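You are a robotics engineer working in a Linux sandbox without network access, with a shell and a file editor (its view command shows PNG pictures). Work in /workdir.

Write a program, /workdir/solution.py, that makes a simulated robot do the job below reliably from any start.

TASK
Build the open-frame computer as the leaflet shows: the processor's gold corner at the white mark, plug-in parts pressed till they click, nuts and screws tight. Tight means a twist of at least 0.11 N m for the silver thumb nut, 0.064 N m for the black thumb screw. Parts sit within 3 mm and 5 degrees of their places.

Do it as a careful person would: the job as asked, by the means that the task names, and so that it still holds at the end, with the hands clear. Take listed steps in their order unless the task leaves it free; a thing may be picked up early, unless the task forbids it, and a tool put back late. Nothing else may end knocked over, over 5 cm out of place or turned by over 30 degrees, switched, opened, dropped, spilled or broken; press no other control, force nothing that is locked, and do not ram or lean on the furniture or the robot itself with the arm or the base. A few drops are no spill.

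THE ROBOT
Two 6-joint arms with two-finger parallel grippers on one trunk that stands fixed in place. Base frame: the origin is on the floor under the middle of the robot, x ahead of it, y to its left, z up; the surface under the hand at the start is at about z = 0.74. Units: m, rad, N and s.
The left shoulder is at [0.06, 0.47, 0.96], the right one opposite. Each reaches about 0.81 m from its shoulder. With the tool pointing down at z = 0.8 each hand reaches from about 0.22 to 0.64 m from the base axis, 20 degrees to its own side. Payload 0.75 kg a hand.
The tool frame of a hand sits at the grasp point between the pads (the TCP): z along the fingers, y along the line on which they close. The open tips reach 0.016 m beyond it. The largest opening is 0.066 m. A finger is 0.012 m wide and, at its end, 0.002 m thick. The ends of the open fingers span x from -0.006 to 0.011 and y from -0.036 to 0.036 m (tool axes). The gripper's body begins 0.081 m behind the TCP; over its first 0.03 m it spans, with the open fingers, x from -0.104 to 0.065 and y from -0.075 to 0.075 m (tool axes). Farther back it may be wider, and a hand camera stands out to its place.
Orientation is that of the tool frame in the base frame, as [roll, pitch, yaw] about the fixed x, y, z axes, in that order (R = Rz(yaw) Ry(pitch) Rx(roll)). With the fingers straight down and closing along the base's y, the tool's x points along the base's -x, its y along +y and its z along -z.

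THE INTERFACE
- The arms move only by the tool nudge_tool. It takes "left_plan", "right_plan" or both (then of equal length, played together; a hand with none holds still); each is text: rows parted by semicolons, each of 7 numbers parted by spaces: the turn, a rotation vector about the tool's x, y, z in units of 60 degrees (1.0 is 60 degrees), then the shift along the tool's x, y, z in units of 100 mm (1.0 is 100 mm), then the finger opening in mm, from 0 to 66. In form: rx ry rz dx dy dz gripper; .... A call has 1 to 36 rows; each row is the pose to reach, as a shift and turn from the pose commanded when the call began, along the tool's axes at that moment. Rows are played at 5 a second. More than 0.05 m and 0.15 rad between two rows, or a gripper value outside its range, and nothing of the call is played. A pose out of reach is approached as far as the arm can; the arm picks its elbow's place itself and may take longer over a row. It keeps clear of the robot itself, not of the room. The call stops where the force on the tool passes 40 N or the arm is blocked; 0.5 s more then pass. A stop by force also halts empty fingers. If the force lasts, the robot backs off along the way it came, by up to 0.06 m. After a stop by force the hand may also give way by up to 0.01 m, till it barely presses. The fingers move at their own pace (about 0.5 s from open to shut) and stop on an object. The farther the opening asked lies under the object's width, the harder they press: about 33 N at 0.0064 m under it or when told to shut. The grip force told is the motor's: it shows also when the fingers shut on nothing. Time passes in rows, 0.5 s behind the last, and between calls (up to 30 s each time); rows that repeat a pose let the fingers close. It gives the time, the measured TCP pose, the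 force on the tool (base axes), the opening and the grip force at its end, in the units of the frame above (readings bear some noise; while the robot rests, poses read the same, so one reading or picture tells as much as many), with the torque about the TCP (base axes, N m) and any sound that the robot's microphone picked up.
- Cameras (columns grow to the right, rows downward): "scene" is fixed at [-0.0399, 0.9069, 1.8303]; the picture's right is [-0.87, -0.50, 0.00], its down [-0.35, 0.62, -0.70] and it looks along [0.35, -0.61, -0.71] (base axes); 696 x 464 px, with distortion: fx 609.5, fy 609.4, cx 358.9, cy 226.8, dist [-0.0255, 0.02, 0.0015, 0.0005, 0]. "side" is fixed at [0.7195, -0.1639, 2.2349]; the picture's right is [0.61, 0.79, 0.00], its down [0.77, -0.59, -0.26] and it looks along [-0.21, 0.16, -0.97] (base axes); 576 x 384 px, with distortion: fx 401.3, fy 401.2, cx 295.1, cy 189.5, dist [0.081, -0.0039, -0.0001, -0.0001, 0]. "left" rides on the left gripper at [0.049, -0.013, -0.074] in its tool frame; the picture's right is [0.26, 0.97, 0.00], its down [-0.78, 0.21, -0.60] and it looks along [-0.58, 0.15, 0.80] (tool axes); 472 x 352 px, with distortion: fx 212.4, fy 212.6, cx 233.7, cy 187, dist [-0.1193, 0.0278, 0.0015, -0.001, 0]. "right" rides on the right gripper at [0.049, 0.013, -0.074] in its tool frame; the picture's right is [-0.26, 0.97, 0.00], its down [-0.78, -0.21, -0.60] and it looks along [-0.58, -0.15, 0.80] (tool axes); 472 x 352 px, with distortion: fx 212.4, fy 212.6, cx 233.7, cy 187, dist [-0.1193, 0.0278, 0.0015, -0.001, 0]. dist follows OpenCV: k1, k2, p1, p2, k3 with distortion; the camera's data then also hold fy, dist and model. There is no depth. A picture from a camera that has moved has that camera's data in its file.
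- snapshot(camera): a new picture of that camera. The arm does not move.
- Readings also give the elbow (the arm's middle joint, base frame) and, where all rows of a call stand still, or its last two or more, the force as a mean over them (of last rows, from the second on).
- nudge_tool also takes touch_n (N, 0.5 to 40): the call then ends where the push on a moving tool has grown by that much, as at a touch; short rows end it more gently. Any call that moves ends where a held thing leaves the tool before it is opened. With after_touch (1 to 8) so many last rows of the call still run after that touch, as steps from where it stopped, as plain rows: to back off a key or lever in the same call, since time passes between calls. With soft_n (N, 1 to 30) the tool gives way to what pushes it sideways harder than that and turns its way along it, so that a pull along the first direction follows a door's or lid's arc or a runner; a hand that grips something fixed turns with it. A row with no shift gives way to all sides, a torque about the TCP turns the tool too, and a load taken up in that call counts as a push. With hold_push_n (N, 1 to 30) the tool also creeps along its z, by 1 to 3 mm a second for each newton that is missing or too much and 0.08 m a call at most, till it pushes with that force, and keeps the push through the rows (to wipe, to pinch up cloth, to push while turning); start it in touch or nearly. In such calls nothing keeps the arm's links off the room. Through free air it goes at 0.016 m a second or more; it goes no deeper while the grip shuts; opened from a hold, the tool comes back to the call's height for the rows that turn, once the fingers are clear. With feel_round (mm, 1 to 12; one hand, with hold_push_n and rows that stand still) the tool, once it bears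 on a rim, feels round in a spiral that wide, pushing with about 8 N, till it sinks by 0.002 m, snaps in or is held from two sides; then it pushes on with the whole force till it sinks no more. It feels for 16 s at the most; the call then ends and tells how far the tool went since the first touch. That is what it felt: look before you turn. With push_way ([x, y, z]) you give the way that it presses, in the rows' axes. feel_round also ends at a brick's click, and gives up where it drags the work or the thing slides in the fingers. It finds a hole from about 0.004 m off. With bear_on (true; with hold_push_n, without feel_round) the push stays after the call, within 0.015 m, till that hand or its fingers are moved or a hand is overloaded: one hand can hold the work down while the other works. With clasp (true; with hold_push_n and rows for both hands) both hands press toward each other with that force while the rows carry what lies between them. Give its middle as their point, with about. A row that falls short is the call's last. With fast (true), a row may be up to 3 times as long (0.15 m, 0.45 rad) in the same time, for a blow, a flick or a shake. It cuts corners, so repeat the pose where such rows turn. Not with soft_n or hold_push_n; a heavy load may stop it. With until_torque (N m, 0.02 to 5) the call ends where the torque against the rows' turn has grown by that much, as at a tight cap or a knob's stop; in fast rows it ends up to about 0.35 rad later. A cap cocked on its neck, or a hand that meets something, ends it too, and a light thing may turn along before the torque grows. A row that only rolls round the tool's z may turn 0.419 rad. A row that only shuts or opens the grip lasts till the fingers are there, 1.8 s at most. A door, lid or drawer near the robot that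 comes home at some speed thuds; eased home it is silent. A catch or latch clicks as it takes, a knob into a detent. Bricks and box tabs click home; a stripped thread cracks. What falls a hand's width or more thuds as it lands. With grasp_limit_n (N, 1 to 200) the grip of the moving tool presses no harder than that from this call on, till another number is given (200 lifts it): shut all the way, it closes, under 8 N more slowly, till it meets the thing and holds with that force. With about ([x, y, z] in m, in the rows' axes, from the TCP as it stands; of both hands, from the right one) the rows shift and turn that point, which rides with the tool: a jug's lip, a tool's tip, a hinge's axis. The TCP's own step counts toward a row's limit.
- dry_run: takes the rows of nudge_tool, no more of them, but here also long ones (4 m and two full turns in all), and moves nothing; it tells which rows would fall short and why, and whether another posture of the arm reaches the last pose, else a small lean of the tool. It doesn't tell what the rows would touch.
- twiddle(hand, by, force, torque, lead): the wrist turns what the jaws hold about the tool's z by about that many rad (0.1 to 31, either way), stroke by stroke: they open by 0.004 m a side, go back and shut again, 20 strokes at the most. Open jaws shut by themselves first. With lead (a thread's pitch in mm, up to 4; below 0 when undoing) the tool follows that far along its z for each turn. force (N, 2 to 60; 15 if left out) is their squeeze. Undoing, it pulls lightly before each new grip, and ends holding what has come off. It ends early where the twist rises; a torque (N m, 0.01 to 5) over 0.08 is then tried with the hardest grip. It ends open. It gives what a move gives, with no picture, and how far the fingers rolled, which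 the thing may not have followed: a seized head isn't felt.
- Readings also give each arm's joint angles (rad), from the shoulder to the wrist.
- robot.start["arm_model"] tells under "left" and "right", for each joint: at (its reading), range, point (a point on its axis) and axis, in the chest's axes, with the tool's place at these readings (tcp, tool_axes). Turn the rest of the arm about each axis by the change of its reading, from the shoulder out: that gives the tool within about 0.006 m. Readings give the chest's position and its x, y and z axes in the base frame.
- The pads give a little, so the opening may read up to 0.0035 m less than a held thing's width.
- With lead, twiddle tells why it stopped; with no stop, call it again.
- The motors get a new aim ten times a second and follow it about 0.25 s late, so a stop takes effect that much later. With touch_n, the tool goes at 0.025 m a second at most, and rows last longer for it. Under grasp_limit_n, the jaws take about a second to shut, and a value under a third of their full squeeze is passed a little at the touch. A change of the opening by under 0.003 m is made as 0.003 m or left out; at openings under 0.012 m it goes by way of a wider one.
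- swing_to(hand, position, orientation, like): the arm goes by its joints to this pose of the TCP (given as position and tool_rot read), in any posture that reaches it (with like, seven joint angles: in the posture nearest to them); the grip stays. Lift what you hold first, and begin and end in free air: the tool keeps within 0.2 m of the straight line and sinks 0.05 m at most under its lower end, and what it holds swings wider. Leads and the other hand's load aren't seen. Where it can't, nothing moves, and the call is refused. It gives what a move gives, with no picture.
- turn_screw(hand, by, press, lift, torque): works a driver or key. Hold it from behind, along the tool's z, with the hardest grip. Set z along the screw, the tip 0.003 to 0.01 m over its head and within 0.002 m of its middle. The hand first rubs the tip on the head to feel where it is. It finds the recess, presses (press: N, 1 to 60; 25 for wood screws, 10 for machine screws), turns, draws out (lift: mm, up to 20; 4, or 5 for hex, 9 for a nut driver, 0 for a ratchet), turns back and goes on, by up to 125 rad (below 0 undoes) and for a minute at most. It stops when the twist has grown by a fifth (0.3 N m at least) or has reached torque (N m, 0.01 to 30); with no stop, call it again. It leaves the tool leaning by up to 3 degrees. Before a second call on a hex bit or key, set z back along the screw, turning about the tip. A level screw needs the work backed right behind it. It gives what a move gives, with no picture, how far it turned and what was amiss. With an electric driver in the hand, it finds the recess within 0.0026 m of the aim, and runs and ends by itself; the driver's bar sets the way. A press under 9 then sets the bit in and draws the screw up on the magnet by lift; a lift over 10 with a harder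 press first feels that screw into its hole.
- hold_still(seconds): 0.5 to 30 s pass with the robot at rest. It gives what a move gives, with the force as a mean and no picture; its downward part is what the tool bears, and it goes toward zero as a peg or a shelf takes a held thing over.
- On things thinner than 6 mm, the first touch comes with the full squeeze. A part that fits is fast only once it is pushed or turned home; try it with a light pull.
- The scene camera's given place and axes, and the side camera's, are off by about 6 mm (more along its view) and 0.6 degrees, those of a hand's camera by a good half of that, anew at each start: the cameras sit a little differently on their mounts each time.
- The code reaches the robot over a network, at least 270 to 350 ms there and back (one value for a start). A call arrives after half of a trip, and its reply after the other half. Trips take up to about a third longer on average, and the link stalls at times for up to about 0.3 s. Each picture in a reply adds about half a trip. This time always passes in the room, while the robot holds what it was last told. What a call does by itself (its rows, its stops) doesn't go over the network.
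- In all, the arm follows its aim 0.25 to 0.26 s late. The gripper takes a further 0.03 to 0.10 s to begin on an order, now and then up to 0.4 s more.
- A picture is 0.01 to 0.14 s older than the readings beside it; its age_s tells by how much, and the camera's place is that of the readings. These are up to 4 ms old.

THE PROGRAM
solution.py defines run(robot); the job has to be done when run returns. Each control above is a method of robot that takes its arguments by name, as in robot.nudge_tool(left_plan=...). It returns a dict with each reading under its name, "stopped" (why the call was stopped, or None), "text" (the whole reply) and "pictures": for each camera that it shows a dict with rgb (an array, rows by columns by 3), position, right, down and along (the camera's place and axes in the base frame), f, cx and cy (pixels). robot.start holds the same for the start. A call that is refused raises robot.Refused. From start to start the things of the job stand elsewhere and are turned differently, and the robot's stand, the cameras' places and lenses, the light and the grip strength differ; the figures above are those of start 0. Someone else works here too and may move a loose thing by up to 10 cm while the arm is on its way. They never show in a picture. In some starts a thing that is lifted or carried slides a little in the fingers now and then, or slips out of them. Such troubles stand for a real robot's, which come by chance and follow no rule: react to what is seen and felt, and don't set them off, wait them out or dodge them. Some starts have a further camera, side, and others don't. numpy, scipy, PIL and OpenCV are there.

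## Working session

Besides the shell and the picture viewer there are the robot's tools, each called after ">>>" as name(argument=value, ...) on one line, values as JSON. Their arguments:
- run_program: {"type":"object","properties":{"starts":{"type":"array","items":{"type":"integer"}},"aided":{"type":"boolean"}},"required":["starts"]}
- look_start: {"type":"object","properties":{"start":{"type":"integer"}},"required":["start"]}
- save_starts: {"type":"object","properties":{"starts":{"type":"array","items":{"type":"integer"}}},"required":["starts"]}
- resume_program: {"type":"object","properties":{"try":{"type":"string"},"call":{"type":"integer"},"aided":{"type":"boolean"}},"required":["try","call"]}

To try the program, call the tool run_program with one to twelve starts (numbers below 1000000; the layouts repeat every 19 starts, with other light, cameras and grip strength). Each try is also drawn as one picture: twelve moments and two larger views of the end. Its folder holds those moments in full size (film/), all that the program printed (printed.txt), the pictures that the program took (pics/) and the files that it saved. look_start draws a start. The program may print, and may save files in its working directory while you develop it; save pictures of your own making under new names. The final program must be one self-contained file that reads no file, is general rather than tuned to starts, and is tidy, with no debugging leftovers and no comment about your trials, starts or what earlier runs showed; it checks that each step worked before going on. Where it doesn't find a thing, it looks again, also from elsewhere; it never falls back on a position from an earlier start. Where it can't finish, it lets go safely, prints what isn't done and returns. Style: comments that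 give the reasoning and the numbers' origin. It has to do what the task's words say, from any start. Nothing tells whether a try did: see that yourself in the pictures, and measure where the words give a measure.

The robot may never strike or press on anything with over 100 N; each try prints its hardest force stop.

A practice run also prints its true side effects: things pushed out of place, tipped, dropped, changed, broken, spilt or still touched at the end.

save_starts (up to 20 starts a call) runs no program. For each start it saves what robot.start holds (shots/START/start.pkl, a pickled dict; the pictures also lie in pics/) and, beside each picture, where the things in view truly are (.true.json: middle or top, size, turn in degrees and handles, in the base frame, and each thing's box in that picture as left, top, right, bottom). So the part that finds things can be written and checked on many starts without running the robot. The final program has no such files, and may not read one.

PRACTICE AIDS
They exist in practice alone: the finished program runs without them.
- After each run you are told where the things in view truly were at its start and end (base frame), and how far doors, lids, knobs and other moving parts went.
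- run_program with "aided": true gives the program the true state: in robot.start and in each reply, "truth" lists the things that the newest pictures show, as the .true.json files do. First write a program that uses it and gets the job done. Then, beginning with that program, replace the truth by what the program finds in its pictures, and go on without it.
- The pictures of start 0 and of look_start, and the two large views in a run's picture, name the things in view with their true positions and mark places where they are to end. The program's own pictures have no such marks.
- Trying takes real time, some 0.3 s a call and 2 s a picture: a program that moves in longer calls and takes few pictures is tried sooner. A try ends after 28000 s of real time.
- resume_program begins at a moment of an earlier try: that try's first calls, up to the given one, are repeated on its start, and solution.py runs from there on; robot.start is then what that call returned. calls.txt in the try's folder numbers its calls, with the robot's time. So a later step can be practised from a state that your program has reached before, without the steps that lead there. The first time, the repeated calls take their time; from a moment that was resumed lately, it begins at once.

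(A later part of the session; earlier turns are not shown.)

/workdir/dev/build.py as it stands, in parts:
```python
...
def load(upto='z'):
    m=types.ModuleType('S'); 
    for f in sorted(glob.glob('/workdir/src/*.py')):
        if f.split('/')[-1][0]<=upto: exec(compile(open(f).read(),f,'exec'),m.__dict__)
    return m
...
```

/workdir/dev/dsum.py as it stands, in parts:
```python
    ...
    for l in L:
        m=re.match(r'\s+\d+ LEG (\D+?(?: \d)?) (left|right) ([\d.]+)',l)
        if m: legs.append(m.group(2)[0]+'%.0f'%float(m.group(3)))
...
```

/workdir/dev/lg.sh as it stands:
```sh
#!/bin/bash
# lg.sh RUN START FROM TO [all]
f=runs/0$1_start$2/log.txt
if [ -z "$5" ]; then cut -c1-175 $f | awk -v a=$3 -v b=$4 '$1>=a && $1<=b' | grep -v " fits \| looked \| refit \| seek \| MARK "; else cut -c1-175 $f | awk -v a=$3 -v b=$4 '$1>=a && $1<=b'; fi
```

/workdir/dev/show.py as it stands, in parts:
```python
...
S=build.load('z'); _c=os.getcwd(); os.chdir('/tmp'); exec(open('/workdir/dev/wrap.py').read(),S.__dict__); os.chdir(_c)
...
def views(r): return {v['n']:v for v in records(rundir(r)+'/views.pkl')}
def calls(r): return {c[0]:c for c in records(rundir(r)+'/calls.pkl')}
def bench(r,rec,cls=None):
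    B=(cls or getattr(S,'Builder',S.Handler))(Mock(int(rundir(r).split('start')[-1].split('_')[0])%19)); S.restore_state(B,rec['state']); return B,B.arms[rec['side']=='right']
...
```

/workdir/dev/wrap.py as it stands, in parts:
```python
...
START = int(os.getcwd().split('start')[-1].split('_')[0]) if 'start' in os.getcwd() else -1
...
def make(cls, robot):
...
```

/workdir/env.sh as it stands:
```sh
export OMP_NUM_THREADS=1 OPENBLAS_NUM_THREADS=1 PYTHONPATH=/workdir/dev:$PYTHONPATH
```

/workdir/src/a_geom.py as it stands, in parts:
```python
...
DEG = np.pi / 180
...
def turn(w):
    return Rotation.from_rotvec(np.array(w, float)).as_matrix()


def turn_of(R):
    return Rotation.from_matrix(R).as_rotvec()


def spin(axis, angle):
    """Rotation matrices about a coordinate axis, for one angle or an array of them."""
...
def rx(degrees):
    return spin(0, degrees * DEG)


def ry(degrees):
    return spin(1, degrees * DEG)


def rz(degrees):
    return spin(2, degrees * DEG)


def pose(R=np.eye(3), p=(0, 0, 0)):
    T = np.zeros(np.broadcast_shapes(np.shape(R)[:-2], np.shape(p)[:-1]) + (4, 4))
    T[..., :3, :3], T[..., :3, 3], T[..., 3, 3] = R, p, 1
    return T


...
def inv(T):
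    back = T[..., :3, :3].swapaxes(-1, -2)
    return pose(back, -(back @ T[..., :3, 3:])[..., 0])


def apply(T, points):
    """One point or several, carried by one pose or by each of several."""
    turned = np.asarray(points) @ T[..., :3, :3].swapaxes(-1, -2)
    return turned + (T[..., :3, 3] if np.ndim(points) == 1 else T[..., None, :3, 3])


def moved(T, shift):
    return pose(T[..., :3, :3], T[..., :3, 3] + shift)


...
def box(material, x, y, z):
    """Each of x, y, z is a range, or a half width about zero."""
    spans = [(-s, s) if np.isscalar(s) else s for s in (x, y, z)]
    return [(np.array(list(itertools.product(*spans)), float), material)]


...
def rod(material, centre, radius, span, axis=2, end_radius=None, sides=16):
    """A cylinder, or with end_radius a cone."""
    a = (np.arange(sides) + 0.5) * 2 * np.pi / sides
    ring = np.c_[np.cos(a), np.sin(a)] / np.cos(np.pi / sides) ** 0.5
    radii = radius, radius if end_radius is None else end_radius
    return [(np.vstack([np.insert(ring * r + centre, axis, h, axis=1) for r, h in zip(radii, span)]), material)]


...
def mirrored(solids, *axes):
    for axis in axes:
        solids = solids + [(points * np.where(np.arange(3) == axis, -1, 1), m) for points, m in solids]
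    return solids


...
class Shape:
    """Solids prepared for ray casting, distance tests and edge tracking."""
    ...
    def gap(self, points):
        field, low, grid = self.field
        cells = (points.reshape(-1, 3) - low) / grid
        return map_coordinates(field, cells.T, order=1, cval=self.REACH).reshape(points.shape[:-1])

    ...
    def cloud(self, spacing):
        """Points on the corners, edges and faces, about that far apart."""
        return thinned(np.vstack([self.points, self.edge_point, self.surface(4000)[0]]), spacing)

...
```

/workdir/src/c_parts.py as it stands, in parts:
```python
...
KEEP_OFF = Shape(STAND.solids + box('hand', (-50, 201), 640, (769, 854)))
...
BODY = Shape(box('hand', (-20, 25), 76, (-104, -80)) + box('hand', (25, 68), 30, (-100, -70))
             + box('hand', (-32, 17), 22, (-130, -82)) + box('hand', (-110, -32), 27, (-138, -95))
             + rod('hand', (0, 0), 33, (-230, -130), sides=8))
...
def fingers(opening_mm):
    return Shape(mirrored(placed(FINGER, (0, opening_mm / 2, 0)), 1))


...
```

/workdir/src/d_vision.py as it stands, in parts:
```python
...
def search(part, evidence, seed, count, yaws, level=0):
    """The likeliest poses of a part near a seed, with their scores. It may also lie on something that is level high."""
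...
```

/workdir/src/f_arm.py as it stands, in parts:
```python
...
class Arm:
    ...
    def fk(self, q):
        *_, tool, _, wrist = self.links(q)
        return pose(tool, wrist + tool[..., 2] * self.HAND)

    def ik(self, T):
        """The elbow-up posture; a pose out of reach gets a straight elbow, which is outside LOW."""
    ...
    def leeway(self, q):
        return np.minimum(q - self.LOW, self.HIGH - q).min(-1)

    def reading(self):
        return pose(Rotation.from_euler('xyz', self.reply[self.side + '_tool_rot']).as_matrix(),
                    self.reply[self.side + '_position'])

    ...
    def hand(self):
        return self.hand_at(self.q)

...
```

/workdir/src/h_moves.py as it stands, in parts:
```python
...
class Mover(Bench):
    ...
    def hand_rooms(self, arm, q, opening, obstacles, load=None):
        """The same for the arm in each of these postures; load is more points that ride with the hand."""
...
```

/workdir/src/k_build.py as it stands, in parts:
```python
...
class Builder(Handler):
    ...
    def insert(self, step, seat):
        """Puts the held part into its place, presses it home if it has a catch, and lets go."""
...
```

```bash
cd /workdir; dev/lg.sh 30 189 0 260 | head -70; grep -c . runs/030_start189/log.txt; grep -n "TROUBLE\|FAILED" runs/030_start189/log.txt | cut -c1-140
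```

```text
21 83 marks n1.10@243,-178 s0.57@232,-259 s0.57@237,-308 n0.37@242,-120 s0.34@305,-264 s0.31@265,-348 n0.00@220,-290 n0.00@216,-326 n-0.10@231,-226
22 91 not found []
22 91 STEP processor
24 95 gold [1.5 0.2 0.2 0.2]
24 95 LEG processor left 3.56 True [-0.017 0.012 -1] [0.001 0.001 -1] [0.309 0.038 0.762] [0.001 0.001 1] True 
27 108 confirm processor 0.474
29 110 settle [-0.5 -2.2 -28.5] [-0.572 0.104 -0.803]
30 112 settle [0.6 -2.6 -24.7] [-0.5 -0.4 -1.2]
30 112 TROUBLE processor something is in the way of the hand
38 128 again 0.59/1.23 0.58/1.25
40 132 gold [1.5 0.2 0.3 0.2]
40 132 LEG processor left 18.4 False [0 -0 -1] [0 -0 -1] [0.219 0.422 0.755] [-0.015 -0.023 1] True SHOVE
40 132    truth processor 132 [0.247 0.425 0.756] -90 0 [0.754 0.759]
40 132    truth processor 132 [0.247 0.425 0.756] -90 0 [0.754 0.759]
42 169 confirm processor 0.514
44 174 settle [0.5 -0.5 -13.1] [-0.238 -0.432 -0.376]
46 177 settle [0.3 -0.4 -2.6] [0.038 -0.187 -0.041]
48 180 settle [0.7 -1.2 -1.1] [0.042 -0.354 -0.012]
49 183 settle [-1.7 0.2 0.4] [-0.051 0.046 0.17]
50 185 settle [-0.319 -0.768 0.396] [-0.159 -0.125 -0.06]
51 188 shove [-0.876 -0.658 -0.441] [2.4 1.2 -2.2] [-30.9 -4.2 0.3] 0.529
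52 189 shoved [-6.7 1.4 -1.4] 0.115 [5.9 -0.6 -5.2]
55 193    truth processor 193 [0.255 0.426 0.756] -90 0 [0.754 0.759]
55 193    truth processor 193 [0.255 0.426 0.756] -90 0 [0.754 0.759]
59 204 again 0.26/0.77 0.25/0.85
65 221 gold [1.4 0.2 0.3 0.2]
65 221 LEG processor left 9.86 True [-0.165 -0.057 -0.985] [-0.131 0.001 -0.991] [0.308 0.038 0.762] [-0 0.002 1] True 
67 226 confirm processor 0.518
68 230 blocked [-27.5 -2.9 0.9] [4.2 0.2 -3.5]
69 232 TROUBLE processor something is in the way of the hand
77 245 again 0.52/1.39 0.51/1.38
79 250 gold [0.112 0.244 0.251 0.207]
81 255 gold [1.3 0.5 0.5 0.4]
81 255 LEG processor left 14 True [-0.161 -0.023 -0.987] [-0.13 0.001 -0.991] [0.308 0.038 0.762] [0 0.002 1] True 
83 264 confirm processor 0.53
84 269 blocked [-25.8 -4.1 1.5] [-0.2 -0.5 -4.1]
85 270 TROUBLE processor something is in the way of the hand
93 283 again 0.52/1.41 0.52/1.40
95 288 gold [0.09 0.274 0.277 0.206]
97 293 gold [1.4 0.5 0.5 0.4]
97 293 LEG processor left 18.1 True [-0.155 -0.019 -0.988] [-0.13 0.001 -0.991] [0.308 0.038 0.762] [0 0.002 1] True 
99 312 confirm processor 0.536
100 316 blocked [-26.8 -4.1 0.2] [1.9 -0.2 -0.5]
101 317 TROUBLE processor something is in the way of the hand
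109 330 again 0.52/1.38 0.51/1.38
111 335 gold [0.141 0.237 0.246 0.181]
113 340 gold [1.4 0.5 0.5 0.4]
113 340 LEG processor left 20.1 True [-0.161 -0.021 -0.987] [-0.13 0.001 -0.991] [0.308 0.038 0.762] [0 0.002 1] True 
115 364 confirm processor 0.543
116 368 blocked [-27.4 -3 -0.3] [1.5 0.4 -1.5]
117 369 TROUBLE processor something is in the way of the hand
125 382 again 0.50/1.35 0.50/1.35
127 387 gold [0.103 0.249 0.265 0.225]
129 392 gold [1.2 0.5 0.5 0.4]
129 392 LEG processor left 24.3 True [-0.156 -0.021 -0.988] [-0.13 0.002 -0.991] [0.308 0.039 0.762] [0 0.002 1] True 
131 424 confirm processor 0.536
132 428 blocked [-27.9 -3.6 -1] [1.6 1.7 -1.3]
133 430 TROUBLE processor something is in the way of the hand
141 443 again 0.51/1.40 0.50/1.39
143 448 gold [0.185 0.252 0.275 0.189]
145 452 gold [1.3 0.5 0.5 0.4]
145 452 LEG processor left 26.3 True [-0.161 -0.021 -0.987] [-0.13 0.002 -0.991] [0.308 0.039 0.762] [0 0.002 1] True 
147 485 confirm processor 0.532
148 490 blocked [-27.4 -3.6 -0.4] [2.2 1 -2.6]
149 491 TROUBLE processor something is in the way of the hand
153 497 FAILED processor Trouble('the processor could not be fitted')
156 508 TOOK processor 417 real 1.11e+03 cpu 236
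156 508 STEP socket frame
156 508 LEG socket frame right 2 True [0.001 -0.129 -0.992] [-0 0.133 -0.991] [0.308 0.039 0.765] [-0 -0.002 1] True 
158 513 confirm socket frame 0.445
369
16:30 112 TROUBLE processor something is in the way of the hand
44:69 232 TROUBLE processor something is in the way of the hand
51:85 270 TROUBLE processor something is in the way of the hand
59:101 317 TROUBLE processor something is in the way of the hand
66:117 369 TROUBLE processor something is in the way of the hand
74:133 430 TROUBLE processor something is in the way of the hand
82:149 491 TROUBLE processor something is in the way of the hand
83:153 497 FAILED processor Trouble('the processor could not be fitted')
249:416 1232 TROUBLE nut 2 the nut was not found
269:451 1316 TROUBLE nut 2 the fingers do not hold the part
328:579 1625 TROUBLE nut 2 something is in the way of the hand
330:587 1638 TROUBLE nut 2 something is in the way of the hand
332:595 1651 TROUBLE nut 2 something is in the way of the hand
335:603 1665 TROUBLE nut 2 something is in the way of the hand
338:611 1678 TROUBLE nut 2 something is in the way of the hand
340:615 1683 FAILED nut 2 Trouble('the nut could not be fitted')
346:619 1697 TROUBLE heat shield the heat shield is not where it was
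352:635 1738 TROUBLE heat shield no way to take the heat shield to its place
355:643 1760 TROUBLE heat shield no way to take the heat shield to its place
358:651 1778 TROUBLE heat shield no way to take the heat shield to its place
361:659 1796 TROUBLE heat shield no way to take the heat shield to its place
364:667 1815 TROUBLE heat shield no way to take the heat shield to its place
367:675 1833 TROUBLE heat shield no way to take the heat shield to its place
368:679 1842 FAILED heat shield Trouble('the heat shield could not be fitted')
```

```bash
cd /workdir; for r in runs/030_*; do echo $r $(grep -c "blocked" $r/log.txt); grep -h " \* " $r/log.txt | cut -d' ' -f4- | sed 's/[0-9.]\+/N/g' | cut -c1-150; done | sort | uniq -c | sort -rn | head -40
```

```text
     79  * nudge_tool stopped in row N (right hand): the torque grew by the amount asked; the commanded pose is now the measured one stopped in row N (right h
     77  * nudge_tool None heard: snap
     14  * nudge_tool stopped in row N (left hand): the torque grew by the amount asked; the commanded pose is now the measured one stopped in row N (left han
      4  * nudge_tool stopped in row N (left hand): the held thing left the tool; the commanded pose is now the measured one stopped in row N (left hand): the
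      3  * nudge_tool None heard: thud
      2 screw N N * MM))
      2  * nudge_tool stopped in row N (right hand): the held thing left the tool; the commanded pose is now the measured one stopped in row N (right hand): t
      2  * nudge_tool stopped in row N (left hand): the force on the tool passed its limit at N N (the readings are from after the stop); the commanded pose i
      2  * nudge_tool None heard: pop
      1 screw N bda: backed(thingNT @ grip, depth + N * MM), loose, N * MM, N * MM, N)
      1 runs/030_start189 12
      1 runs/030_start188 11
      1 runs/030_start185 0
      1 runs/030_start184 0
      1 runs/030_start183 10
      1 runs/030_start181 0
      1 runs/030_start180 5
      1 runs/030_start178 4
      1 runs/030_start176 0
      1 runs/030_start173 1
      1 runs/030_start172 0
      1 runs/030_start171 0
      1  * nudge_tool stopped in row N (right hand): the held thing left the tool; the commanded pose is now the measured one heard: thud / stopped in row N (
      1  * nudge_tool stopped in row N (right hand): the force on the tool passed its limit at N N (the readings are from after the stop); the commanded pose 
      1  * nudge_tool None heard: thud, thud
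```

```bash
cd /workdir; . ./env.sh; cat > /tmp/a.py <<'E'
import sys; sys.path.insert(0,'/workdir/dev')
from show import *
np.set_printoptions(precision=3,suppress=True,linewidth=170)
for r,ns in (('30_189',(26,28,30,41,45,47,66,68,82,84,579,587)),('30_188',())):
    C=calls(r)
    for n in ns:
        c=C[n]; side='left' if 'left_plan' in c[2] else 'right'
        d=c[3]; print(n,c[1],side,d[side+'_position'],d[side+'_tool_rot'],d[side+'_width'],d[side+'_joint angles'],d[side+'_elbow'])
print(C[5][3]['text'][:1500])
E
timeout 100 python3 /tmp/a.py; grep -rn "dry_run" dev/*.py | cut -c1-200 | head; ls runs | sed 's/_start.*//' | uniq | tr '\n' ' '
```

```text
26 nudge_tool left [0.2444, 0.4261, 0.8145] [-3.14, 0.051, 0.028] 0.0661 [0.223, -0.086, 0.0, 2.642, 0.017, 0.634, -2.906] [0.0928, 0.4632, 1.264]
28 nudge_tool left [0.2487, 0.4264, 0.8074] [-3.138, 0.045, 0.04] 0.054 [0.218, -0.047, 0.0, 2.637, 0.014, 0.595, -2.896] [0.1042, 0.46, 1.262]
30 nudge_tool left [0.2476, 0.4269, 0.8037] [-3.138, 0.054, 0.047] 0.054 [0.213, -0.028, 0.0, 2.639, 0.021, 0.585, -2.899] [0.1101, 0.459, 1.2621]
41 nudge_tool left [0.2795, 0.425, 0.8303] [3.135, 0.026, 0.026] 0.0661 [0.19, -0.065, 0.0, 2.525, 0.019, 0.703, -2.939] [0.1, 0.462, 1.2628]
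45 nudge_tool left [0.2841, 0.4262, 0.7828] [3.131, 0.019, 0.023] 0.02 [0.182, 0.124, 0.0, 2.55, 0.03, 0.483, -2.964] [0.155, 0.4529, 1.2501]
47 nudge_tool left [0.2838, 0.427, 0.7735] [3.133, 0.019, 0.024] 0.02 [0.18, 0.162, 0.0, 2.553, 0.028, 0.443, -2.965] [0.1659, 0.4508, 1.246]
66 nudge_tool left [0.2901, 0.4321, 0.8174] [-3.067, -0.178, 3.119] 0.0661 [0.091, 0.093, 0.0, 2.405, 0.119, 0.822, -0.014] [0.146, 0.462, 1.2531]
68 nudge_tool left [0.286, 0.4294, 0.781] [-3.089, -0.18, 3.133] 0.054 [0.115, 0.209, 0.0, 2.436, 0.115, 0.672, 0.014] [0.1799, 0.4559, 1.2412]
82 nudge_tool left [0.2915, 0.4298, 0.8183] [-3.103, -0.173, 3.133] 0.0661 [0.122, 0.089, 0.0, 2.402, 0.079, 0.82, 0.058] [0.145, 0.4591, 1.254]
84 nudge_tool left [0.2846, 0.4299, 0.7804] [-3.112, -0.175, -3.141] 0.054 [0.133, 0.208, 0.0, 2.442, 0.084, 0.665, 0.065] [0.179, 0.454, 1.2412]
579 nudge_tool left [0.3494, 0.0881, 0.8175] [-3.14, 0.021, 1.285] 0.029 [0.915, 0.607, 0.0, 1.506, 0.021, 1.016, -0.953] [0.194, 0.295, 1.172]
587 nudge_tool left [0.3465, 0.0864, 0.8164] [3.136, 0.023, 1.025] 0.029 [0.922, 0.607, 0.0, 1.511, 0.021, 1.009, -1.208] [0.193, 0.2951, 1.1721]
taken
002 003 004 005 006 007 008 009 010 011 012 013 014 015 016 017 018 020 021 022 023 024 025 026 027 028 029 030 
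```

```bash
cd /workdir; . ./env.sh; cat > dev/x10.py <<'E'
def run(robot):
    B = make(Builder, robot); arm = B.arms[0]
    def dry(poses):
        steps = inv(arm.reading()) @ poses
        rows = np.c_[turn_of(steps[:, :3, :3]) / (60 * DEG), steps[:, :3, 3] / 0.1, [54] * len(poses)]
        t = time.time()
        try: r = robot.dry_run(left_plan='; '.join(' '.join(f'{n:.5f}' for n in row) for row in rows))
        except Exception as e: print('refused', e); return
        print(time.time() - t, {k: v for k, v in r.items() if k not in ('text', 'pictures')}); print(r['text'])
    for yaw in (3, 180):
        R = rz(yaw) @ rx(180) if 'rx' in globals() else rz(yaw) @ spin(0, np.pi)
        dry(np.array([pose(R, [0.3, 0.425, 0.95])] + [pose(R, [0.247, 0.425, z]) for z in np.arange(0.9, 0.745, -0.01)]))
    R = rz(180) @ spin(0, np.pi)
    dry(np.array([pose(R, [0.35, 0.425, 0.9])] + [pose(R, [x, 0.425, 0.77]) for x in np.arange(0.35, 0.19, -0.01)]))
    dry(np.array([pose(R, [0.35, 0.2, 0.9])] + [pose(R, [x, 0.2, 0.77]) for x in np.arange(0.35, 0.16, -0.01)]))
E
python3 dev/build.py dev/wrap.py dev/x10.py
```

```text
NO ATTR reshape 609
2876 lines
```

>>> run_program(starts=[18])

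```text
start 18: the program ran to its end; ended at 2 s after 4 calls; force stops 0; side effects: none; picture: runs/031_start18/film.png
truly, at the start (base frame, m): processor middle [0.247, 0.425, 0.756], turned -90.0 degrees; red socket frame middle [0.317, -0.204, 0.757], turned -91.0 degrees; cooler fan middle [0.372, 0.42, 0.792], turned -90.0 degrees; silver thumb nut middle [0.236, -0.12, 0.749], turned 3.0 degrees; silver thumb nut middle [0.239, -0.177, 0.753], turned 43.0 degrees; gold heat shield middle [0.307, 0.425, 0.752], turned -90.0 degrees; memory module middle [0.312, 0.33, 0.765], turned -90.0 degrees; memory module middle [0.312, 0.282, 0.765], turned -90.0 degrees; tower cooler middle [0.537, 0.453, 0.781], turned 0.0 degrees; sound card middle [0.393, -0.279, 0.8], turned -91.0 degrees; graphics card middle [0.472, -0.252, 0.8], turned -91.0 degrees; black thumb screw middle [0.221, -0.256, 0.753], turned -168.0 degrees; black thumb screw middle [0.221, -0.301, 0.753], turned -167.0 degrees; purple system disk middle [0.462, 0.295, 0.796], turned -90.0 degrees; open computer frame middle [0.357, 0.06, 0.801], turned -90.0 degrees; memory holder middle [0.362, 0.37, 0.754], turned -90.0 degrees
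truly, at the end (base frame, m): processor middle [0.247, 0.425, 0.756], turned -90.0 degrees; red socket frame middle [0.317, -0.204, 0.757], turned -91.0 degrees; cooler fan middle [0.372, 0.42, 0.792], turned -90.0 degrees; silver thumb nut middle [0.236, -0.12, 0.749], turned 3.0 degrees; silver thumb nut middle [0.239, -0.177, 0.753], turned 43.0 degrees; gold heat shield middle [0.307, 0.425, 0.752], turned -90.0 degrees; memory module middle [0.312, 0.33, 0.765], turned -90.0 degrees; memory module middle [0.312, 0.282, 0.765], turned -90.0 degrees; tower cooler middle [0.537, 0.453, 0.781], turned 0.0 degrees; sound card middle [0.393, -0.279, 0.8], turned -91.0 degrees; graphics card middle [0.472, -0.252, 0.8], turned -91.0 degrees; black thumb screw middle [0.221, -0.256, 0.753], turned -168.0 degrees; black thumb screw middle [0.221, -0.301, 0.753], turned -167.0 degrees; purple system disk middle [0.462, 0.295, 0.796], turned -90.0 degrees; open computer frame middle [0.357, 0.06, 0.801], turned -90.0 degrees; memory holder middle [0.362, 0.37, 0.754], turned -90.0 degrees
0.6792047023773193 {'stopped': None, 'left hand would fall short': "row 12, 13, 14, 15, 16, 17 (row 12: the arm would meet the robot's body; short by 0.012 m and 0.0 rad; no clear posture reaches the last pose from here; it does with the tool turned by [-0.017, 0.262, 0.0] rad about the base axes)"}
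left hand would fall short: row 12, 13, 14, 15, 16, 17 (row 12: the arm would meet the robot's body; short by 0.012 m and 0.0 rad; no clear posture reaches the last pose from here; it does with the tool turned by [-0.017, 0.262, 0.0] rad about the base axes)
0.4613325595855713 {'stopped': None, 'every row is in reach': ''}
every row is in reach
0.5779039859771729 {'stopped': None, 'left hand would fall short': "row 15, 16, 17 (row 15: the arm would meet the robot's body; short by 0.004 m and 0.0 rad; no clear posture reaches the last pose from here; it does with the tool turned by [0.0, 0.262, 0.0] rad about the base axes)"}
left hand would fall short: row 15, 16, 17 (row 15: the arm would meet the robot's body; short by 0.004 m and 0.0 rad; no clear posture reaches the last pose from here; it does with the tool turned by [0.0, 0.262, 0.0] rad about the base axes)
0.6555840969085693 {'stopped': None, 'left hand would fall short': "row 18, 19, 20 (row 18: the arm would meet the robot's body; short by 0.012 m and 0.0 rad; no clear posture reaches the last pose from here)"}
left hand would fall short: row 18, 19, 20 (row 18: the arm would meet the robot's body; short by 0.012 m and 0.0 rad; no clear posture reaches the last pose from here)
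```

```bash
cd /workdir; . ./env.sh; cat > dev/x10.py <<'E'
def run(robot):
    B = make(Builder, robot); out = []; rng = np.random.default_rng(START); t0 = time.time()
    while len(out) < 330 and time.time() - t0 < 280:
        arm = B.arms[len(out) % 2]
        tilt = rng.choice([0, 1, 1, 1]) * rng.uniform(0, 60)
        R = rz(rng.uniform(0, 360)) @ ry(180 + tilt) @ rz(rng.uniform(0, 360))
        y = rng.uniform(0.33, 0.6) if rng.random() < 0.75 else rng.uniform(0.0, 0.35)
        p = np.array([rng.uniform(0.15, 0.24), y * arm.sign, rng.uniform(0.745, 0.80)])
        a = rng.uniform(0, 1.3); d = np.array([np.cos(a), 0, np.sin(a)])
        poses = pose(R, p + d * np.arange(25, -1, -1)[:, None] * 0.005)
        q = arm.ik(poses)
        if arm.leeway(q[:12]).min() < 0.02 or arm.leeway(q).min() < -0.15: continue
        if B.hand_rooms(arm, q[:1], 0.054, [(KEEP_OFF, np.eye(4))])[2:].min() < 0.015: continue
        high = arm.ik(moved(poses[0], np.array([0.05, 0, 0.1])))
        if arm.leeway(high) < 0: continue
        way = np.vstack([np.linspace(arm.q, high, 9)[1:], np.linspace(high, q[0], 3)[1:-1]])
        steps = inv(arm.reading()) @ np.vstack([arm.fk(way), poses])
        opening = int(rng.choice([10, 30, 54, 66]))
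        rows = np.c_[turn_of(steps[:, :3, :3]) / (60 * DEG), steps[:, :3, 3] / 0.1, [opening] * len(steps)]
        try: r = robot.dry_run(**{arm.side + '_plan': '; '.join(' '.join(f'{n:.5f}' for n in row) for row in rows)})
        except Exception as e: out.append((arm.side, poses, opening, 'refused ' + str(e))); continue
        out.append((arm.side, poses, opening, r['text']))
    pickle.dump(out, open('dry.pkl', 'wb')); print(len(out), time.time() - t0)
E
python3 dev/build.py dev/wrap.py dev/x10.py
```

```text
NO ATTR reshape 609
2884 lines
```

>>> run_program(starts=[18], aided=true)

```text
start 18: the program ran to its end; ended at 123 s after 330 calls; force stops 0; side effects: none; picture: runs/032_start18/film.png
truly, at the start (base frame, m): processor middle [0.247, 0.425, 0.756], turned -90.0 degrees; red socket frame middle [0.317, -0.204, 0.757], turned -91.0 degrees; cooler fan middle [0.372, 0.42, 0.792], turned -90.0 degrees; silver thumb nut middle [0.236, -0.12, 0.749], turned 3.0 degrees; silver thumb nut middle [0.239, -0.177, 0.753], turned 43.0 degrees; gold heat shield middle [0.307, 0.425, 0.752], turned -90.0 degrees; memory module middle [0.312, 0.33, 0.765], turned -90.0 degrees; memory module middle [0.312, 0.282, 0.765], turned -90.0 degrees; tower cooler middle [0.537, 0.453, 0.781], turned 0.0 degrees; sound card middle [0.393, -0.279, 0.8], turned -91.0 degrees; graphics card middle [0.472, -0.252, 0.8], turned -91.0 degrees; black thumb screw middle [0.221, -0.256, 0.753], turned -168.0 degrees; black thumb screw middle [0.221, -0.301, 0.753], turned -167.0 degrees; purple system disk middle [0.462, 0.295, 0.796], turned -90.0 degrees; open computer frame middle [0.357, 0.06, 0.801], turned -90.0 degrees; memory holder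 middle [0.362, 0.37, 0.754], turned -90.0 degrees
truly, at the end (base frame, m): processor middle [0.247, 0.425, 0.756], turned -90.0 degrees; red socket frame middle [0.317, -0.204, 0.757], turned -91.0 degrees; cooler fan middle [0.372, 0.42, 0.792], turned -90.0 degrees; silver thumb nut middle [0.236, -0.12, 0.749], turned 3.0 degrees; silver thumb nut middle [0.239, -0.177, 0.753], turned 43.0 degrees; gold heat shield middle [0.307, 0.425, 0.752], turned -90.0 degrees; memory module middle [0.312, 0.33, 0.765], turned -90.0 degrees; memory module middle [0.312, 0.282, 0.765], turned -90.0 degrees; tower cooler middle [0.537, 0.453, 0.781], turned 0.0 degrees; sound card middle [0.393, -0.279, 0.8], turned -91.0 degrees; graphics card middle [0.472, -0.252, 0.8], turned -91.0 degrees; black thumb screw middle [0.221, -0.256, 0.753], turned -168.0 degrees; black thumb screw middle [0.221, -0.301, 0.753], turned -167.0 degrees; purple system disk middle [0.462, 0.295, 0.796], turned -90.0 degrees; open computer frame middle [0.357, 0.06, 0.801], turned -90.0 degrees; memory holder middle [0.362, 0.37, 0.754], turned -90.0 degrees
330 260.39575934410095
```

```bash
cd /workdir; . ./env.sh; cat > dev/ko.py <<'E'
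import sys,re,pickle,collections; sys.path.insert(0,'/workdir/dev')
from show import *
np.set_printoptions(precision=0,suppress=True,linewidth=170)
D=pickle.load(open('/workdir/runs/032_start18/dry.pkl','rb'))
rows=[]
c=collections.Counter()
for side,poses,op,text in D:
    m=re.search(r'\(row (\d+): ([^;]*); short by ([\d.]+) m and ([\d.]+)',text)
    c[m.group(2) if m else text[:40]]+=1
    if m and 'body' in m.group(2) and int(m.group(1))>10:
        k=int(m.group(1))-10; rows.append((side,poses[k-1],poses[k],op,float(m.group(3))))
    elif not m and 'every' in text: rows.append((side,poses[-1],None,op,0))
if __name__=='__main__':
    print(c)
    def near(T,op,shape):
        pts=np.vstack([S.BODY.cloud(.006),S.fingers(op).cloud(.004)]); P=S.apply(T,pts)
        g=np.array([s.gap(P) for s in shape]); i,j=np.unravel_index(g.argmin(),g.shape); return g.min()*1e3,i,pts[j]*1e3,P[j]*1e3
    S.Shape.REACH=0.06
    shapes=[S.Shape(S.box('hand',(-50,183),640,(769,836))),S.Shape(S.mirrored(S.rod('hand',(60,470),110,(832,850)),1)),S.Shape(S.mirrored(S.rod('hand',(60,470),65,(850,990)),1))]
    R=[(near(a,op,shapes),b is None,op,sh,a[2,2]) for side,a,b,op,sh in rows]
    for (g,i,p,P),ok,op,sh,zz in sorted((r for r in R if not r[1]),key=lambda r:r[0][0])[::4]: print('%.0f'%g,i,p,P,op,sh,'%.2f'%zz)
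    print('free',np.sort([r[0][0] for r in R if r[1]])[:30])
E
cd dev; timeout 250 python3 ko.py; grep -n "REACH" ../src/a_geom.py
```

```text
Counter({"the arm would meet the robot's body": 254, 'every row is in reach': 63, 'joint 6 at its end (1 is at the shoulder)': 13})
-26 0 [ 68.  30. -70.] [152. 455. 809.] 30 0.005 -0.86
-18 0 [ 68. -30. -87.] [164. 515. 816.] 10 0.005 -0.53
-13 0 [ 68. -30. -70.] [ 169. -565.  819.] 54 0.004 -1.00
-11 0 [ 68.  23. -70.] [ 163. -244.  825.] 30 0.004 -1.00
-10 0 [-19.  62. -45.] [173. 421. 820.] 66 0.008 -0.91
-9 0 [  9. -27.  16.] [173. 363. 821.] 54 0.008 -0.83
-9 0 [ 68.  30. -70.] [ 174. -235.  818.] 66 0.006 -0.61
-9 0 [-1. 33. 16.] [ 174. -304.  804.] 66 0.008 -0.77
-8 0 [13. 42. -2.] [175. 484. 819.] 66 0.006 -0.85
-8 0 [ 28. -58. -54.] [175.  34. 819.] 66 0.003 -0.99
-7 1 [ 68. -25. -79.] [160. 483. 842.] 30 0.007 -1.00
-7 0 [-20.  76. -80.] [175. 280. 827.] 30 0.006 -0.73
-7 0 [-16. -58. -36.] [ 176. -187.  826.] 66 0.007 -0.97
-7 0 [-110.  -27. -116.] [176. 402. 781.] 66 0.006 -0.64
-6 0 [ 18.  55. -30.] [176. 516. 828.] 66 0.006 -1.00
-5 1 [-20.  76. -81.] [164. 477. 843.] 10 0.007 -1.00
-5 0 [14. 39. -9.] [176. -32. 829.] 54 0.005 -0.82
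-5 0 [-13. -53. -26.] [178. 353. 827.] 66 0.004 -0.97
-5 0 [-110.   10.  -95.] [ 177. -610.  830.] 30 0.004 -0.58
-4 0 [ 68. -30. -70.] [ 178. -595.  829.] 54 0.007 -0.75
-4 0 [ 68.  23. -70.] [ 177. -152.  830.] 10 0.005 -0.87
-4 0 [ 9. 27. 16.] [179. 581. 796.] 54 0.003 -0.54
-4 0 [ 19. -58. -36.] [179. 537. 824.] 66 0.006 -1.00
-4 0 [-11.  49. -18.] [179. 568. 828.] 66 0.006 -1.00
-3 0 [-15.  55. -30.] [178. 542. 831.] 66 0.006 -1.00
-3 0 [-23. -52. -46.] [180.  72. 825.] 54 0.006 -1.00
-3 0 [-1. 15. 16.] [ 180. -478.  795.] 30 0.005 -0.51
-3 0 [-23.  30. -45.] [ 180. -104.  822.] 10 0.004 -0.95
-2 0 [-16. -56. -34.] [180. 186. 828.] 66 0.003 -0.97
-2 0 [-19.  56. -45.] [ 180. -540.  829.] 54 0.006 -1.00
-2 0 [-23. -52. -50.] [ 181. -555.  823.] 54 0.005 -1.00
-2 0 [-18. -54. -40.] [ 180. -519.  832.] 54 0.007 -1.00
-1 0 [ 28.  30. -49.] [181. 414. 831.] 10 0.003 -1.00
-1 0 [-23.  58. -50.] [ 182. -413.  829.] 66 0.005 -0.96
-1 0 [-1.  5. 16.] [ 182. -170.  783.] 10 0.006 -0.59
-0 0 [-20. -76. -80.] [172. 399. 836.] 10 0.005 -1.00
-0 0 [ 9. 27. 16.] [ 181. -351.  834.] 54 0.006 -1.00
-0 0 [-11.  43. -18.] [ 182. -315.  833.] 54 0.004 -0.97
1 1 [ 25. -76. -80.] [ 165. -498.  849.] 54 0.004 -1.00
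2 0 [ 28.  40. -53.] [ 185. -543.  832.] 30 0.005 -0.99
2 0 [-3. 19.  9.] [185. 336. 833.] 30 0.006 -0.88
3 1 [ 68. -30. -70.] [ 169. -460.  852.] 10 0.006 -1.00
4 0 [ 16.  33. -22.] [185. 376. 838.] 30 0.004 -1.00
4 0 [-1.  5. 16.] [ 187. -318.  808.] 10 0.006 -0.70
5 0 [-20.  69. -80.] [ 179. -523.  841.] 10 0.005 -0.85
5 0 [ 15. -29. -14.] [ 187. -528.  838.] 30 0.007 -1.00
6 0 [ 9. 15. 16.] [188. 432. 838.] 30 0.004 -0.59
6 0 [-20.  69. -80.] [ 181. -427.  842.] 30 0.003 -1.00
6 0 [-11. -31. -18.] [ 189. -549.  837.] 30 0.006 -0.84
6 0 [ -3. -18.  10.] [ 189. -464.  770.] 30 0.006 -0.70
6 0 [10. -8. 10.] [ 189. -381.  840.] 10 0.005 -0.99
7 0 [-11.  21. -18.] [189. 449. 840.] 10 0.008 -0.86
8 0 [-11.  31. -18.] [191. 409. 837.] 30 0.005 -0.92
8 0 [-1. 15. 16.] [191. 314. 817.] 30 0.003 -0.58
9 1 [-1. 33. 16.] [168. 432. 859.] 66 0.004 -0.52
10 0 [ -3. -76. -80.] [188. 609. 846.] 10 0.006 -1.00
11 2 [-110.   27. -138.] [ 116. -419.  975.] 10 0.004 -1.00
12 0 [-19. -34. -45.] [195. 584. 834.] 10 0.008 -0.99
13 0 [  0. -34. -45.] [ 196. -330.  845.] 10 0.005 -0.96
13 0 [ 15. -19. -13.] [ 196. -554.  846.] 10 0.007 -1.00
14 0 [ 15. -29. -13.] [ 197. -488.  847.] 30 0.004 -1.00
18 2 [-110.  -27. -138.] [ 133. -510.  952.] 30 0.008 -1.00
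22 0 [ 21. -34. -45.] [205. 537. 842.] 10 0.005 -1.00
26 0 [-23.  40. -55.] [209. 357. 851.] 30 0.007 -1.00
free [-16. -13. -12. -11. -10.  -9.  -9.  -8.  -7.  -6.  -4.  -3.  -1.   0.   1.   1.   2.   2.   2.   2.   2.   3.   4.   6.   6.   6.   6.   6.   7.   8.]
172:    REACH, GRID = 30 * MM, 2.5 * MM  # of the table of distances
242:        low, high = self.low.min(0) - self.REACH, self.high.max(0) + self.REACH
245:        field = np.full([len(a) for a in axes], self.REACH, np.float32)
246:        for planes, a, b in zip(self.planes, self.low - self.REACH, self.high + self.REACH):
257:        return map_coordinates(field, cells.T, order=1, cval=self.REACH).reshape(points.shape[:-1])
```

```bash
cd /workdir; . ./env.sh; cat > /tmp/a.py <<'E'
import sys; sys.path.insert(0,'/workdir/dev')
from show import *
np.set_printoptions(precision=3,suppress=True,linewidth=170)
C=calls('30_189'); V=views('30_189')
for n0,ns in ((27,(28,)),(29,(30,)),(67,(68,)),(83,(84,))):
    B,arm=bench('30_189',V[n0]); cmd=arm.command
    print('offs',arm.offsets.value/S.DEG,'hand',arm.hand[:3,3],'read',arm.fk(arm.q)[:3,3])
    for n in ns:
        rows=np.array([[float(x) for x in r.split()] for r in C[n][2]['left_plan'].split(';')])
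        P=cmd@S.pose(S.turn(rows[:,:3]*60*S.DEG),rows[:,3:6]*.1)
        print(n,len(rows),'cmd from',cmd[:3,3],'to',P[-1][:3,3],'q',arm.ik(P[-1]),'got',C[n][3]['left_position'],C[n][3]['left_joint angles']); print(C[n][3]['text'][-300:])
E
timeout 100 python3 /tmp/a.py
cat >> dev/ko.py <<'E'
    R=[(near(a,66,shapes),b is None,op,sh,a[2,2]) for side,a,b,op,sh in rows]
    print('with open fingers')
    for (g,i,p,P),ok,op,sh,zz in sorted((r for r in R if not r[1]),key=lambda r:r[0][0])[3::7]: print('%.0f'%g,i,p,P,op,sh,'%.2f'%zz)
    print('top',[('%.0f'%r[0][0],r[0][1]) for r in sorted((r for r in R if not r[1]),key=lambda r:r[0][0])[-14:]])
E
cd dev; timeout 250 python3 ko.py | sed -n '/with open/,$p'
```

```text
offs [-0.617 -0.078 -0.105  1.937 -0.72  -0.75 ] hand [0.248 0.427 0.815] read [0.244 0.426 0.815]
28 12 cmd from [0.251 0.423 0.82 ] to [0.251 0.425 0.782] q [-0.224  0.063  2.658 -0.019  0.44   2.907] got [0.2487, 0.4264, 0.8074] [0.218, -0.047, 0.0, 2.637, 0.014, 0.595, -2.896]
0.0661
right_grasp_force: 0.1
right_joint angles: [1.035, 0.499, 0.0, 1.602, 0.012, 1.281, -1.857]
right_elbow: [0.1601, -0.302, 1.195]
left joints allow a turn about the tool's z of: [0.175, -5.934]
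chest position: [0.0001, -0.0, 0.96]
chest axes: [[1.0, 0.0, 0.0], [0.0, 1.0, 0.0], [0.0, 0.0, 1.0]]
offs [-0.573 -0.122 -0.016  1.859 -0.68  -0.77 ] hand [0.251 0.428 0.808] read [0.249 0.426 0.807]
30 11 cmd from [0.252 0.425 0.804] to [0.252 0.424 0.781] q [-0.22   0.072  2.649 -0.032  0.451  2.922] got [0.2476, 0.4269, 0.8037] [0.213, -0.028, 0.0, 2.639, 0.021, 0.585, -2.899]
0.0661
right_grasp_force: 0.1
right_joint angles: [1.035, 0.499, 0.0, 1.602, 0.012, 1.281, -1.857]
right_elbow: [0.1601, -0.302, 1.195]
left joints allow a turn about the tool's z of: [0.175, -5.934]
chest position: [0.0001, -0.0, 0.96]
chest axes: [[1.0, 0.0, 0.0], [0.0, 1.0, 0.0], [0.0, 0.0, 1.0]]
offs [-0.38  -0.163 -0.075  1.673 -0.414 -0.603] hand [0.292 0.435 0.818] read [0.29  0.432 0.817]
68 13 cmd from [0.269 0.428 0.821] to [0.262 0.426 0.784] q [-0.135  0.144  2.525 -0.138  0.639 -0.027] got [0.286, 0.4294, 0.781] [0.115, 0.209, 0.0, 2.436, 0.115, 0.672, 0.014]
0.0661
right_grasp_force: 0.0
right_joint angles: [1.038, 0.499, 0.0, 1.604, 0.01, 1.283, -1.854]
right_elbow: [0.1599, -0.3008, 1.195]
left joints allow a turn about the tool's z of: [2.967, -2.967]
chest position: [0.0001, -0.0, 0.96]
chest axes: [[1.0, 0.0, 0.0], [0.0, 1.0, 0.0], [0.0, 0.0, 1.0]]
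offs [-0.377 -0.231 -0.017  1.683 -0.415 -0.629] hand [0.294 0.432 0.819] read [0.291 0.43  0.818]
84 14 cmd from [0.269 0.426 0.821] to [0.262 0.425 0.784] q [-0.161  0.141  2.528 -0.1    0.631 -0.089] got [0.2846, 0.4299, 0.7804] [0.133, 0.208, 0.0, 2.442, 0.084, 0.665, 0.065]
.0661
right_grasp_force: 0.1
right_joint angles: [1.035, 0.501, 0.0, 1.599, 0.014, 1.281, -1.857]
right_elbow: [0.1599, -0.3008, 1.195]
left joints allow a turn about the tool's z of: [3.142, -2.967]
chest position: [0.0001, -0.0, 0.96]
chest axes: [[1.0, 0.0, 0.0], [0.0, 1.0, 0.0], [0.0, 0.0, 1.0]]
with open fingers
-21 0 [ 68. -30. -70.] [ 161. -463.  813.] 54 0.004 -0.95
-12 0 [-20.  76. -80.] [171. 535. 808.] 30 0.006 -0.54
-10 0 [-110.   27.  -95.] [170. 241. 825.] 10 0.006 -0.91
-10 0 [ 20. -37. -22.] [173. 557. 821.] 30 0.007 -0.91
-9 0 [12. 40.  2.] [ 174. -369.  782.] 54 0.008 -0.92
-9 0 [-1. 33. 16.] [ 174. -304.  804.] 66 0.008 -0.77
-8 0 [-1. 33. 16.] [ 175. -195.  792.] 10 0.006 -0.59
-8 0 [ 21.  62. -45.] [174. 583. 825.] 10 0.006 -0.66
-8 0 [-10.  47. -14.] [175. 332. 822.] 10 0.007 -0.92
-7 0 [  9. -34.  15.] [176. 324. 817.] 54 0.004 -0.86
-7 0 [ 28. -58. -54.] [176. 430. 823.] 10 0.004 -0.96
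-7 0 [-18.  60. -40.] [ 176. -411.  826.] 66 0.008 -1.00
-7 0 [ 19.  36. -18.] [ 176. -323.  826.] 30 0.003 -1.00
-7 0 [ 13. -42.  -2.] [175.  80. 827.] 54 0.005 -1.00
-7 0 [ 14. -46. -11.] [176. 368. 826.] 66 0.007 -0.93
-6 0 [ 16.  51. -22.] [ 176. -425.  827.] 54 0.005 -0.99
-6 0 [-3. 36. 10.] [177. 423. 825.] 10 0.008 -0.86
-6 0 [-1. 33. 16.] [162. -77. 830.] 30 0.004 -0.97
-5 0 [13. 43. -6.] [178. -71. 824.] 54 0.003 -0.92
-5 0 [ 16.  49. -18.] [177. 253. 828.] 66 0.003 -1.00
-5 0 [ 9. 33. 16.] [ 177. -273.  828.] 10 0.004 -0.99
-5 0 [-13. -53. -26.] [178. 353. 827.] 66 0.004 -0.97
-4 0 [ 21.  62. -45.] [ 176. -556.  830.] 66 0.004 -0.71
-4 0 [  9. -33.  16.] [154. 156. 832.] 30 0.005 -0.96
-4 0 [ 16. -50. -19.] [ 179. -482.  827.] 66 0.008 -0.99
-4 0 [-23.  58. -45.] [ 179. -130.  814.] 10 0.004 -0.95
-3 0 [-15.  55. -30.] [178. 542. 831.] 66 0.006 -1.00
-3 0 [-1. 33. 16.] [180. 448. 828.] 30 0.004 -0.59
-2 0 [-6. 40.  1.] [180. 501. 831.] 66 0.006 -1.00
-1 0 [-16. -56. -34.] [ 180. -456.  834.] 30 0.006 -1.00
-0 0 [ 19. -57. -35.] [182. 532. 832.] 10 0.005 -1.00
2 0 [-19.  62. -45.] [ 185. -538.  815.] 30 0.008 -0.92
4 0 [ -8. -43.  -6.] [186. 488. 835.] 30 0.004 -0.99
6 0 [-19. -62. -45.] [189. 587. 812.] 10 0.006 -1.00
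12 0 [-23. -58. -45.] [194. 560. 845.] 10 0.006 -1.00
17 2 [  25.   76. -104.] [ 134. -435.  941.] 66 0.005 -0.79
top [('10', np.int64(0)), ('12', np.int64(0)), ('12', np.int64(1)), ('12', np.int64(0)), ('14', np.int64(1)), ('14', np.int64(1)), ('15', np.int64(2)), ('16', np.int64(0)), ('17', np.int64(2)), ('18', np.int64(0)), ('18', np.int64(2)), ('21', np.int64(1)), ('25', np.int64(2)), ('29', np.int64(2))]
```

```bash
cd /workdir; . ./env.sh; cat > /tmp/a.py <<'E'
import sys,collections,glob,re; sys.path.insert(0,'/workdir/dev')
from show import *
np.set_printoptions(precision=3,suppress=True,linewidth=170)
K=collections.Counter(); ex={}
for d in sorted(glob.glob('/workdir/runs/030_*')):
    for n,c in calls(d).items():
        for k,v in c[3].items():
            k2=re.sub('left|right','X',k); K[k2]+=1; ex.setdefault(k2,[]).append((d[-3:],n,v))
for k,v in K.items(): print(k,v,[str(e)[:200] for e in ex[k][:3]] if v<400 else '')
C=calls('30_189')
for n in (28,52,53,54): print(n,C[n][3]['text'][:200].replace('\n',' | '))
E
timeout 200 python3 /tmp/a.py
```

```text
stopped 14003 
text 14003 
t 9276 
X_position 18552 
X_tool_rot 18552 
X_contact_force 18552 
X_wrist_torque 18552 
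X_width 18552 
X_grasp_force 18552 
X_joint angles 18552 
X_elbow 18552 
X joints allow a turn about the tool's z of 9276 
chest position 9276 
chest axes 9276 
truth 14003 
taken 4727 
X_mean force 2234 
stopped in row 21 (X hand) 8 ["('171', 195, 'the torque grew by the amount asked; the commanded pose is now the measured one')", "('172', 188, 'the torque grew by the amount asked; the commanded pose is now the measured one')", "('172', 283, 'the torque grew by the amount asked; the commanded pose is now the measured one')"]
stopped in row 11 (X hand) 9 ["('171', 199, 'the torque grew by the amount asked; the commanded pose is now the measured one')", "('171', 770, 'the torque grew by the amount asked; the commanded pose is now the measured one')", "('173', 699, 'the torque grew by the amount asked; the commanded pose is now the measured one')"]
stopped in row 22 (X hand) 4 ["('171', 295, 'the torque grew by the amount asked; the commanded pose is now the measured one')", "('171', 924, 'the torque grew by the amount asked; the commanded pose is now the measured one')", "('173', 292, 'the torque grew by the amount asked; the commanded pose is now the measured one')"]
stopped in row 10 (X hand) 3 ["('171', 299, 'the torque grew by the amount asked; the commanded pose is now the measured one')", "('176', 379, 'the torque grew by the amount asked; the commanded pose is now the measured one')", "('188', 647, 'the force on the tool passed its limit at 40 N (the readings are from after the stop); the commanded pose is now the measured one')"]
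heard 85 ["('171', 338, 'snap')", "('171', 377, 'snap')", "('171', 416, 'snap')"]
stopped in row 20 (X hand) 11 ["('171', 730, 'the torque grew by the amount asked; the commanded pose is now the measured one')", "('172', 794, 'the torque grew by the amount asked; the commanded pose is now the measured one')", "('176', 250, 'the torque grew by the amount asked; the commanded pose is now the measured one')"]
stopped in row 5 (X hand) 9 ["('171', 746, 'the torque grew by the amount asked; the commanded pose is now the measured one')", "('172', 708, 'the torque grew by the amount asked; the commanded pose is now the measured one')", "('173', 305, 'the torque grew by the amount asked; the commanded pose is now the measured one')"]
stopped in row 16 (X hand) 3 ["('171', 778, 'the torque grew by the amount asked; the commanded pose is now the measured one')", "('173', 852, 'the torque grew by the amount asked; the commanded pose is now the measured one')", "('185', 959, 'the torque grew by the amount asked; the commanded pose is now the measured one')"]
stopped in row 17 (X hand) 3 ["('171', 928, 'the torque grew by the amount asked; the commanded pose is now the measured one')", "('180', 1310, 'the torque grew by the amount asked; the commanded pose is now the measured one')", "('185', 963, 'the torque grew by the amount asked; the commanded pose is now the measured one')"]
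stopped in row 12 (X hand) 6 ["('172', 196, 'the torque grew by the amount asked; the commanded pose is now the measured one')", "('176', 1046, 'the held thing left the tool; the commanded pose is now the measured one')", "('178', 791, 'the held thing left the tool; the commanded pose is now the measured one')"]
stopped in row 4 (X hand) 11 ["('172', 287, 'the torque grew by the amount asked; the commanded pose is now the measured one')", "('173', 197, 'the torque grew by the amount asked; the commanded pose is now the measured one')", "('178', 216, 'the torque grew by the amount asked; the commanded pose is now the measured one')"]
stopped in row 19 (X hand) 3 ["('172', 704, 'the torque grew by the amount asked; the commanded pose is now the measured one')", "('176', 375, 'the torque grew by the amount asked; the commanded pose is now the measured one')", "('180', 190, 'the torque grew by the amount asked; the commanded pose is now the measured one')"]
stopped in row 7 (X hand) 4 ["('172', 802, 'the torque grew by the amount asked; the commanded pose is now the measured one')", "('183', 301, 'the torque grew by the amount asked; the commanded pose is now the measured one')", "('183', 419, 'the torque grew by the amount asked; the commanded pose is now the measured one')"]
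stopped in row 23 (X hand) 3 ["('173', 189, 'the torque grew by the amount asked; the commanded pose is now the measured one')", "('184', 202, 'the torque grew by the amount asked; the commanded pose is now the measured one')", "('189', 291, 'the torque grew by the amount asked; the commanded pose is now the measured one')"]
stopped in row 18 (X hand) 11 ["('173', 687, 'the torque grew by the amount asked; the commanded pose is now the measured one')", "('173', 822, 'the torque grew by the amount asked; the commanded pose is now the measured one')", "('176', 1276, 'the torque grew by the amount asked; the commanded pose is now the measured one')"]
stops so far 1117 
stopped in row 6 (X hand) 6 ["('178', 399, 'the torque grew by the amount asked; the commanded pose is now the measured one')", "('180', 1205, 'the torque grew by the amount asked; the commanded pose is now the measured one')", "('180', 1318, 'the torque grew by the amount asked; the commanded pose is now the measured one')"]
stopped in row 24 (X hand) 2 ["('178', 1053, 'the torque grew by the amount asked; the commanded pose is now the measured one')", "('185', 196, 'the torque grew by the amount asked; the commanded pose is now the measured one')"]
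stopped in row 15 (X hand) 2 ["('181', 953, 'the torque grew by the amount asked; the commanded pose is now the measured one')", "('183', 334, 'the torque grew by the amount asked; the commanded pose is now the measured one')"]
stopped in row 8 (X hand) 2 ["('183', 263, 'the torque grew by the amount asked; the commanded pose is now the measured one')", "('189', 295, 'the torque grew by the amount asked; the commanded pose is now the measured one')"]
stopped in row 25 (X hand) 1 ["('183', 452, 'the torque grew by the amount asked; the commanded pose is now the measured one')"]
stopped in row 9 (X hand) 1 ["('184', 206, 'the torque grew by the amount asked; the commanded pose is now the measured one')"]
X hand out of reach, approached as far as the arm can 23 ["('188', 625, 'row 2 (row 2: the arm would meet the other arm; short by 0.012 m and 0.0 rad)')", "('188', 627, 'row 1 (row 1: the arm would meet the other arm; short by 0.017 m and 0.017 rad)')", "('188', 634, 'row 2 (row 2: joint 2 at its end (1 is at the shoulder); short by 0.046 m and 0.07 rad)')"]
stopped in row 14 (X hand) 1 ["('188', 981, 'the torque grew by the amount asked; the commanded pose is now the measured one')"]
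28 t: 110.1 | left_position: [0.2487, 0.4264, 0.8074] | left_tool_rot: [-3.138, 0.045, 0.04] | left_contact_force: [2.7, -1.8, 2.9] | left_wrist_torque: [0.04, 0.05, 0.13] | left_width: 0.054 | left_grasp_force: 0.0
52 t: 189.4 | left_position: [0.2708, 0.4266, 0.7707] | left_tool_rot: [3.14, 0.033, 0.026] | left_contact_force: [5.9, -0.6, -5.2] | left_wrist_torque: [-0.01, 0.09, 0.02] | left_width: 0.02 | left_grasp_force: 0.0
53 t: 190.8 | left_position: [0.289, 0.4264, 0.7699] | left_tool_rot: [-3.136, 0.084, 0.005] | left_contact_force: [-13.4, -2.9, 18.3] | left_wrist_torque: [0.32, 0.33, 0.08] | left_width: 0.0196 | left_grasp_force:
54 t: 193.1 | left_position: [0.3183, 0.4284, 0.8118] | left_tool_rot: [-3.131, 0.072, 0.003] | left_contact_force: [0.9, -0.9, -0.1] | left_wrist_torque: [-0.01, -0.02, -0.05] | left_width: 0.02 | left_grasp_force:
```

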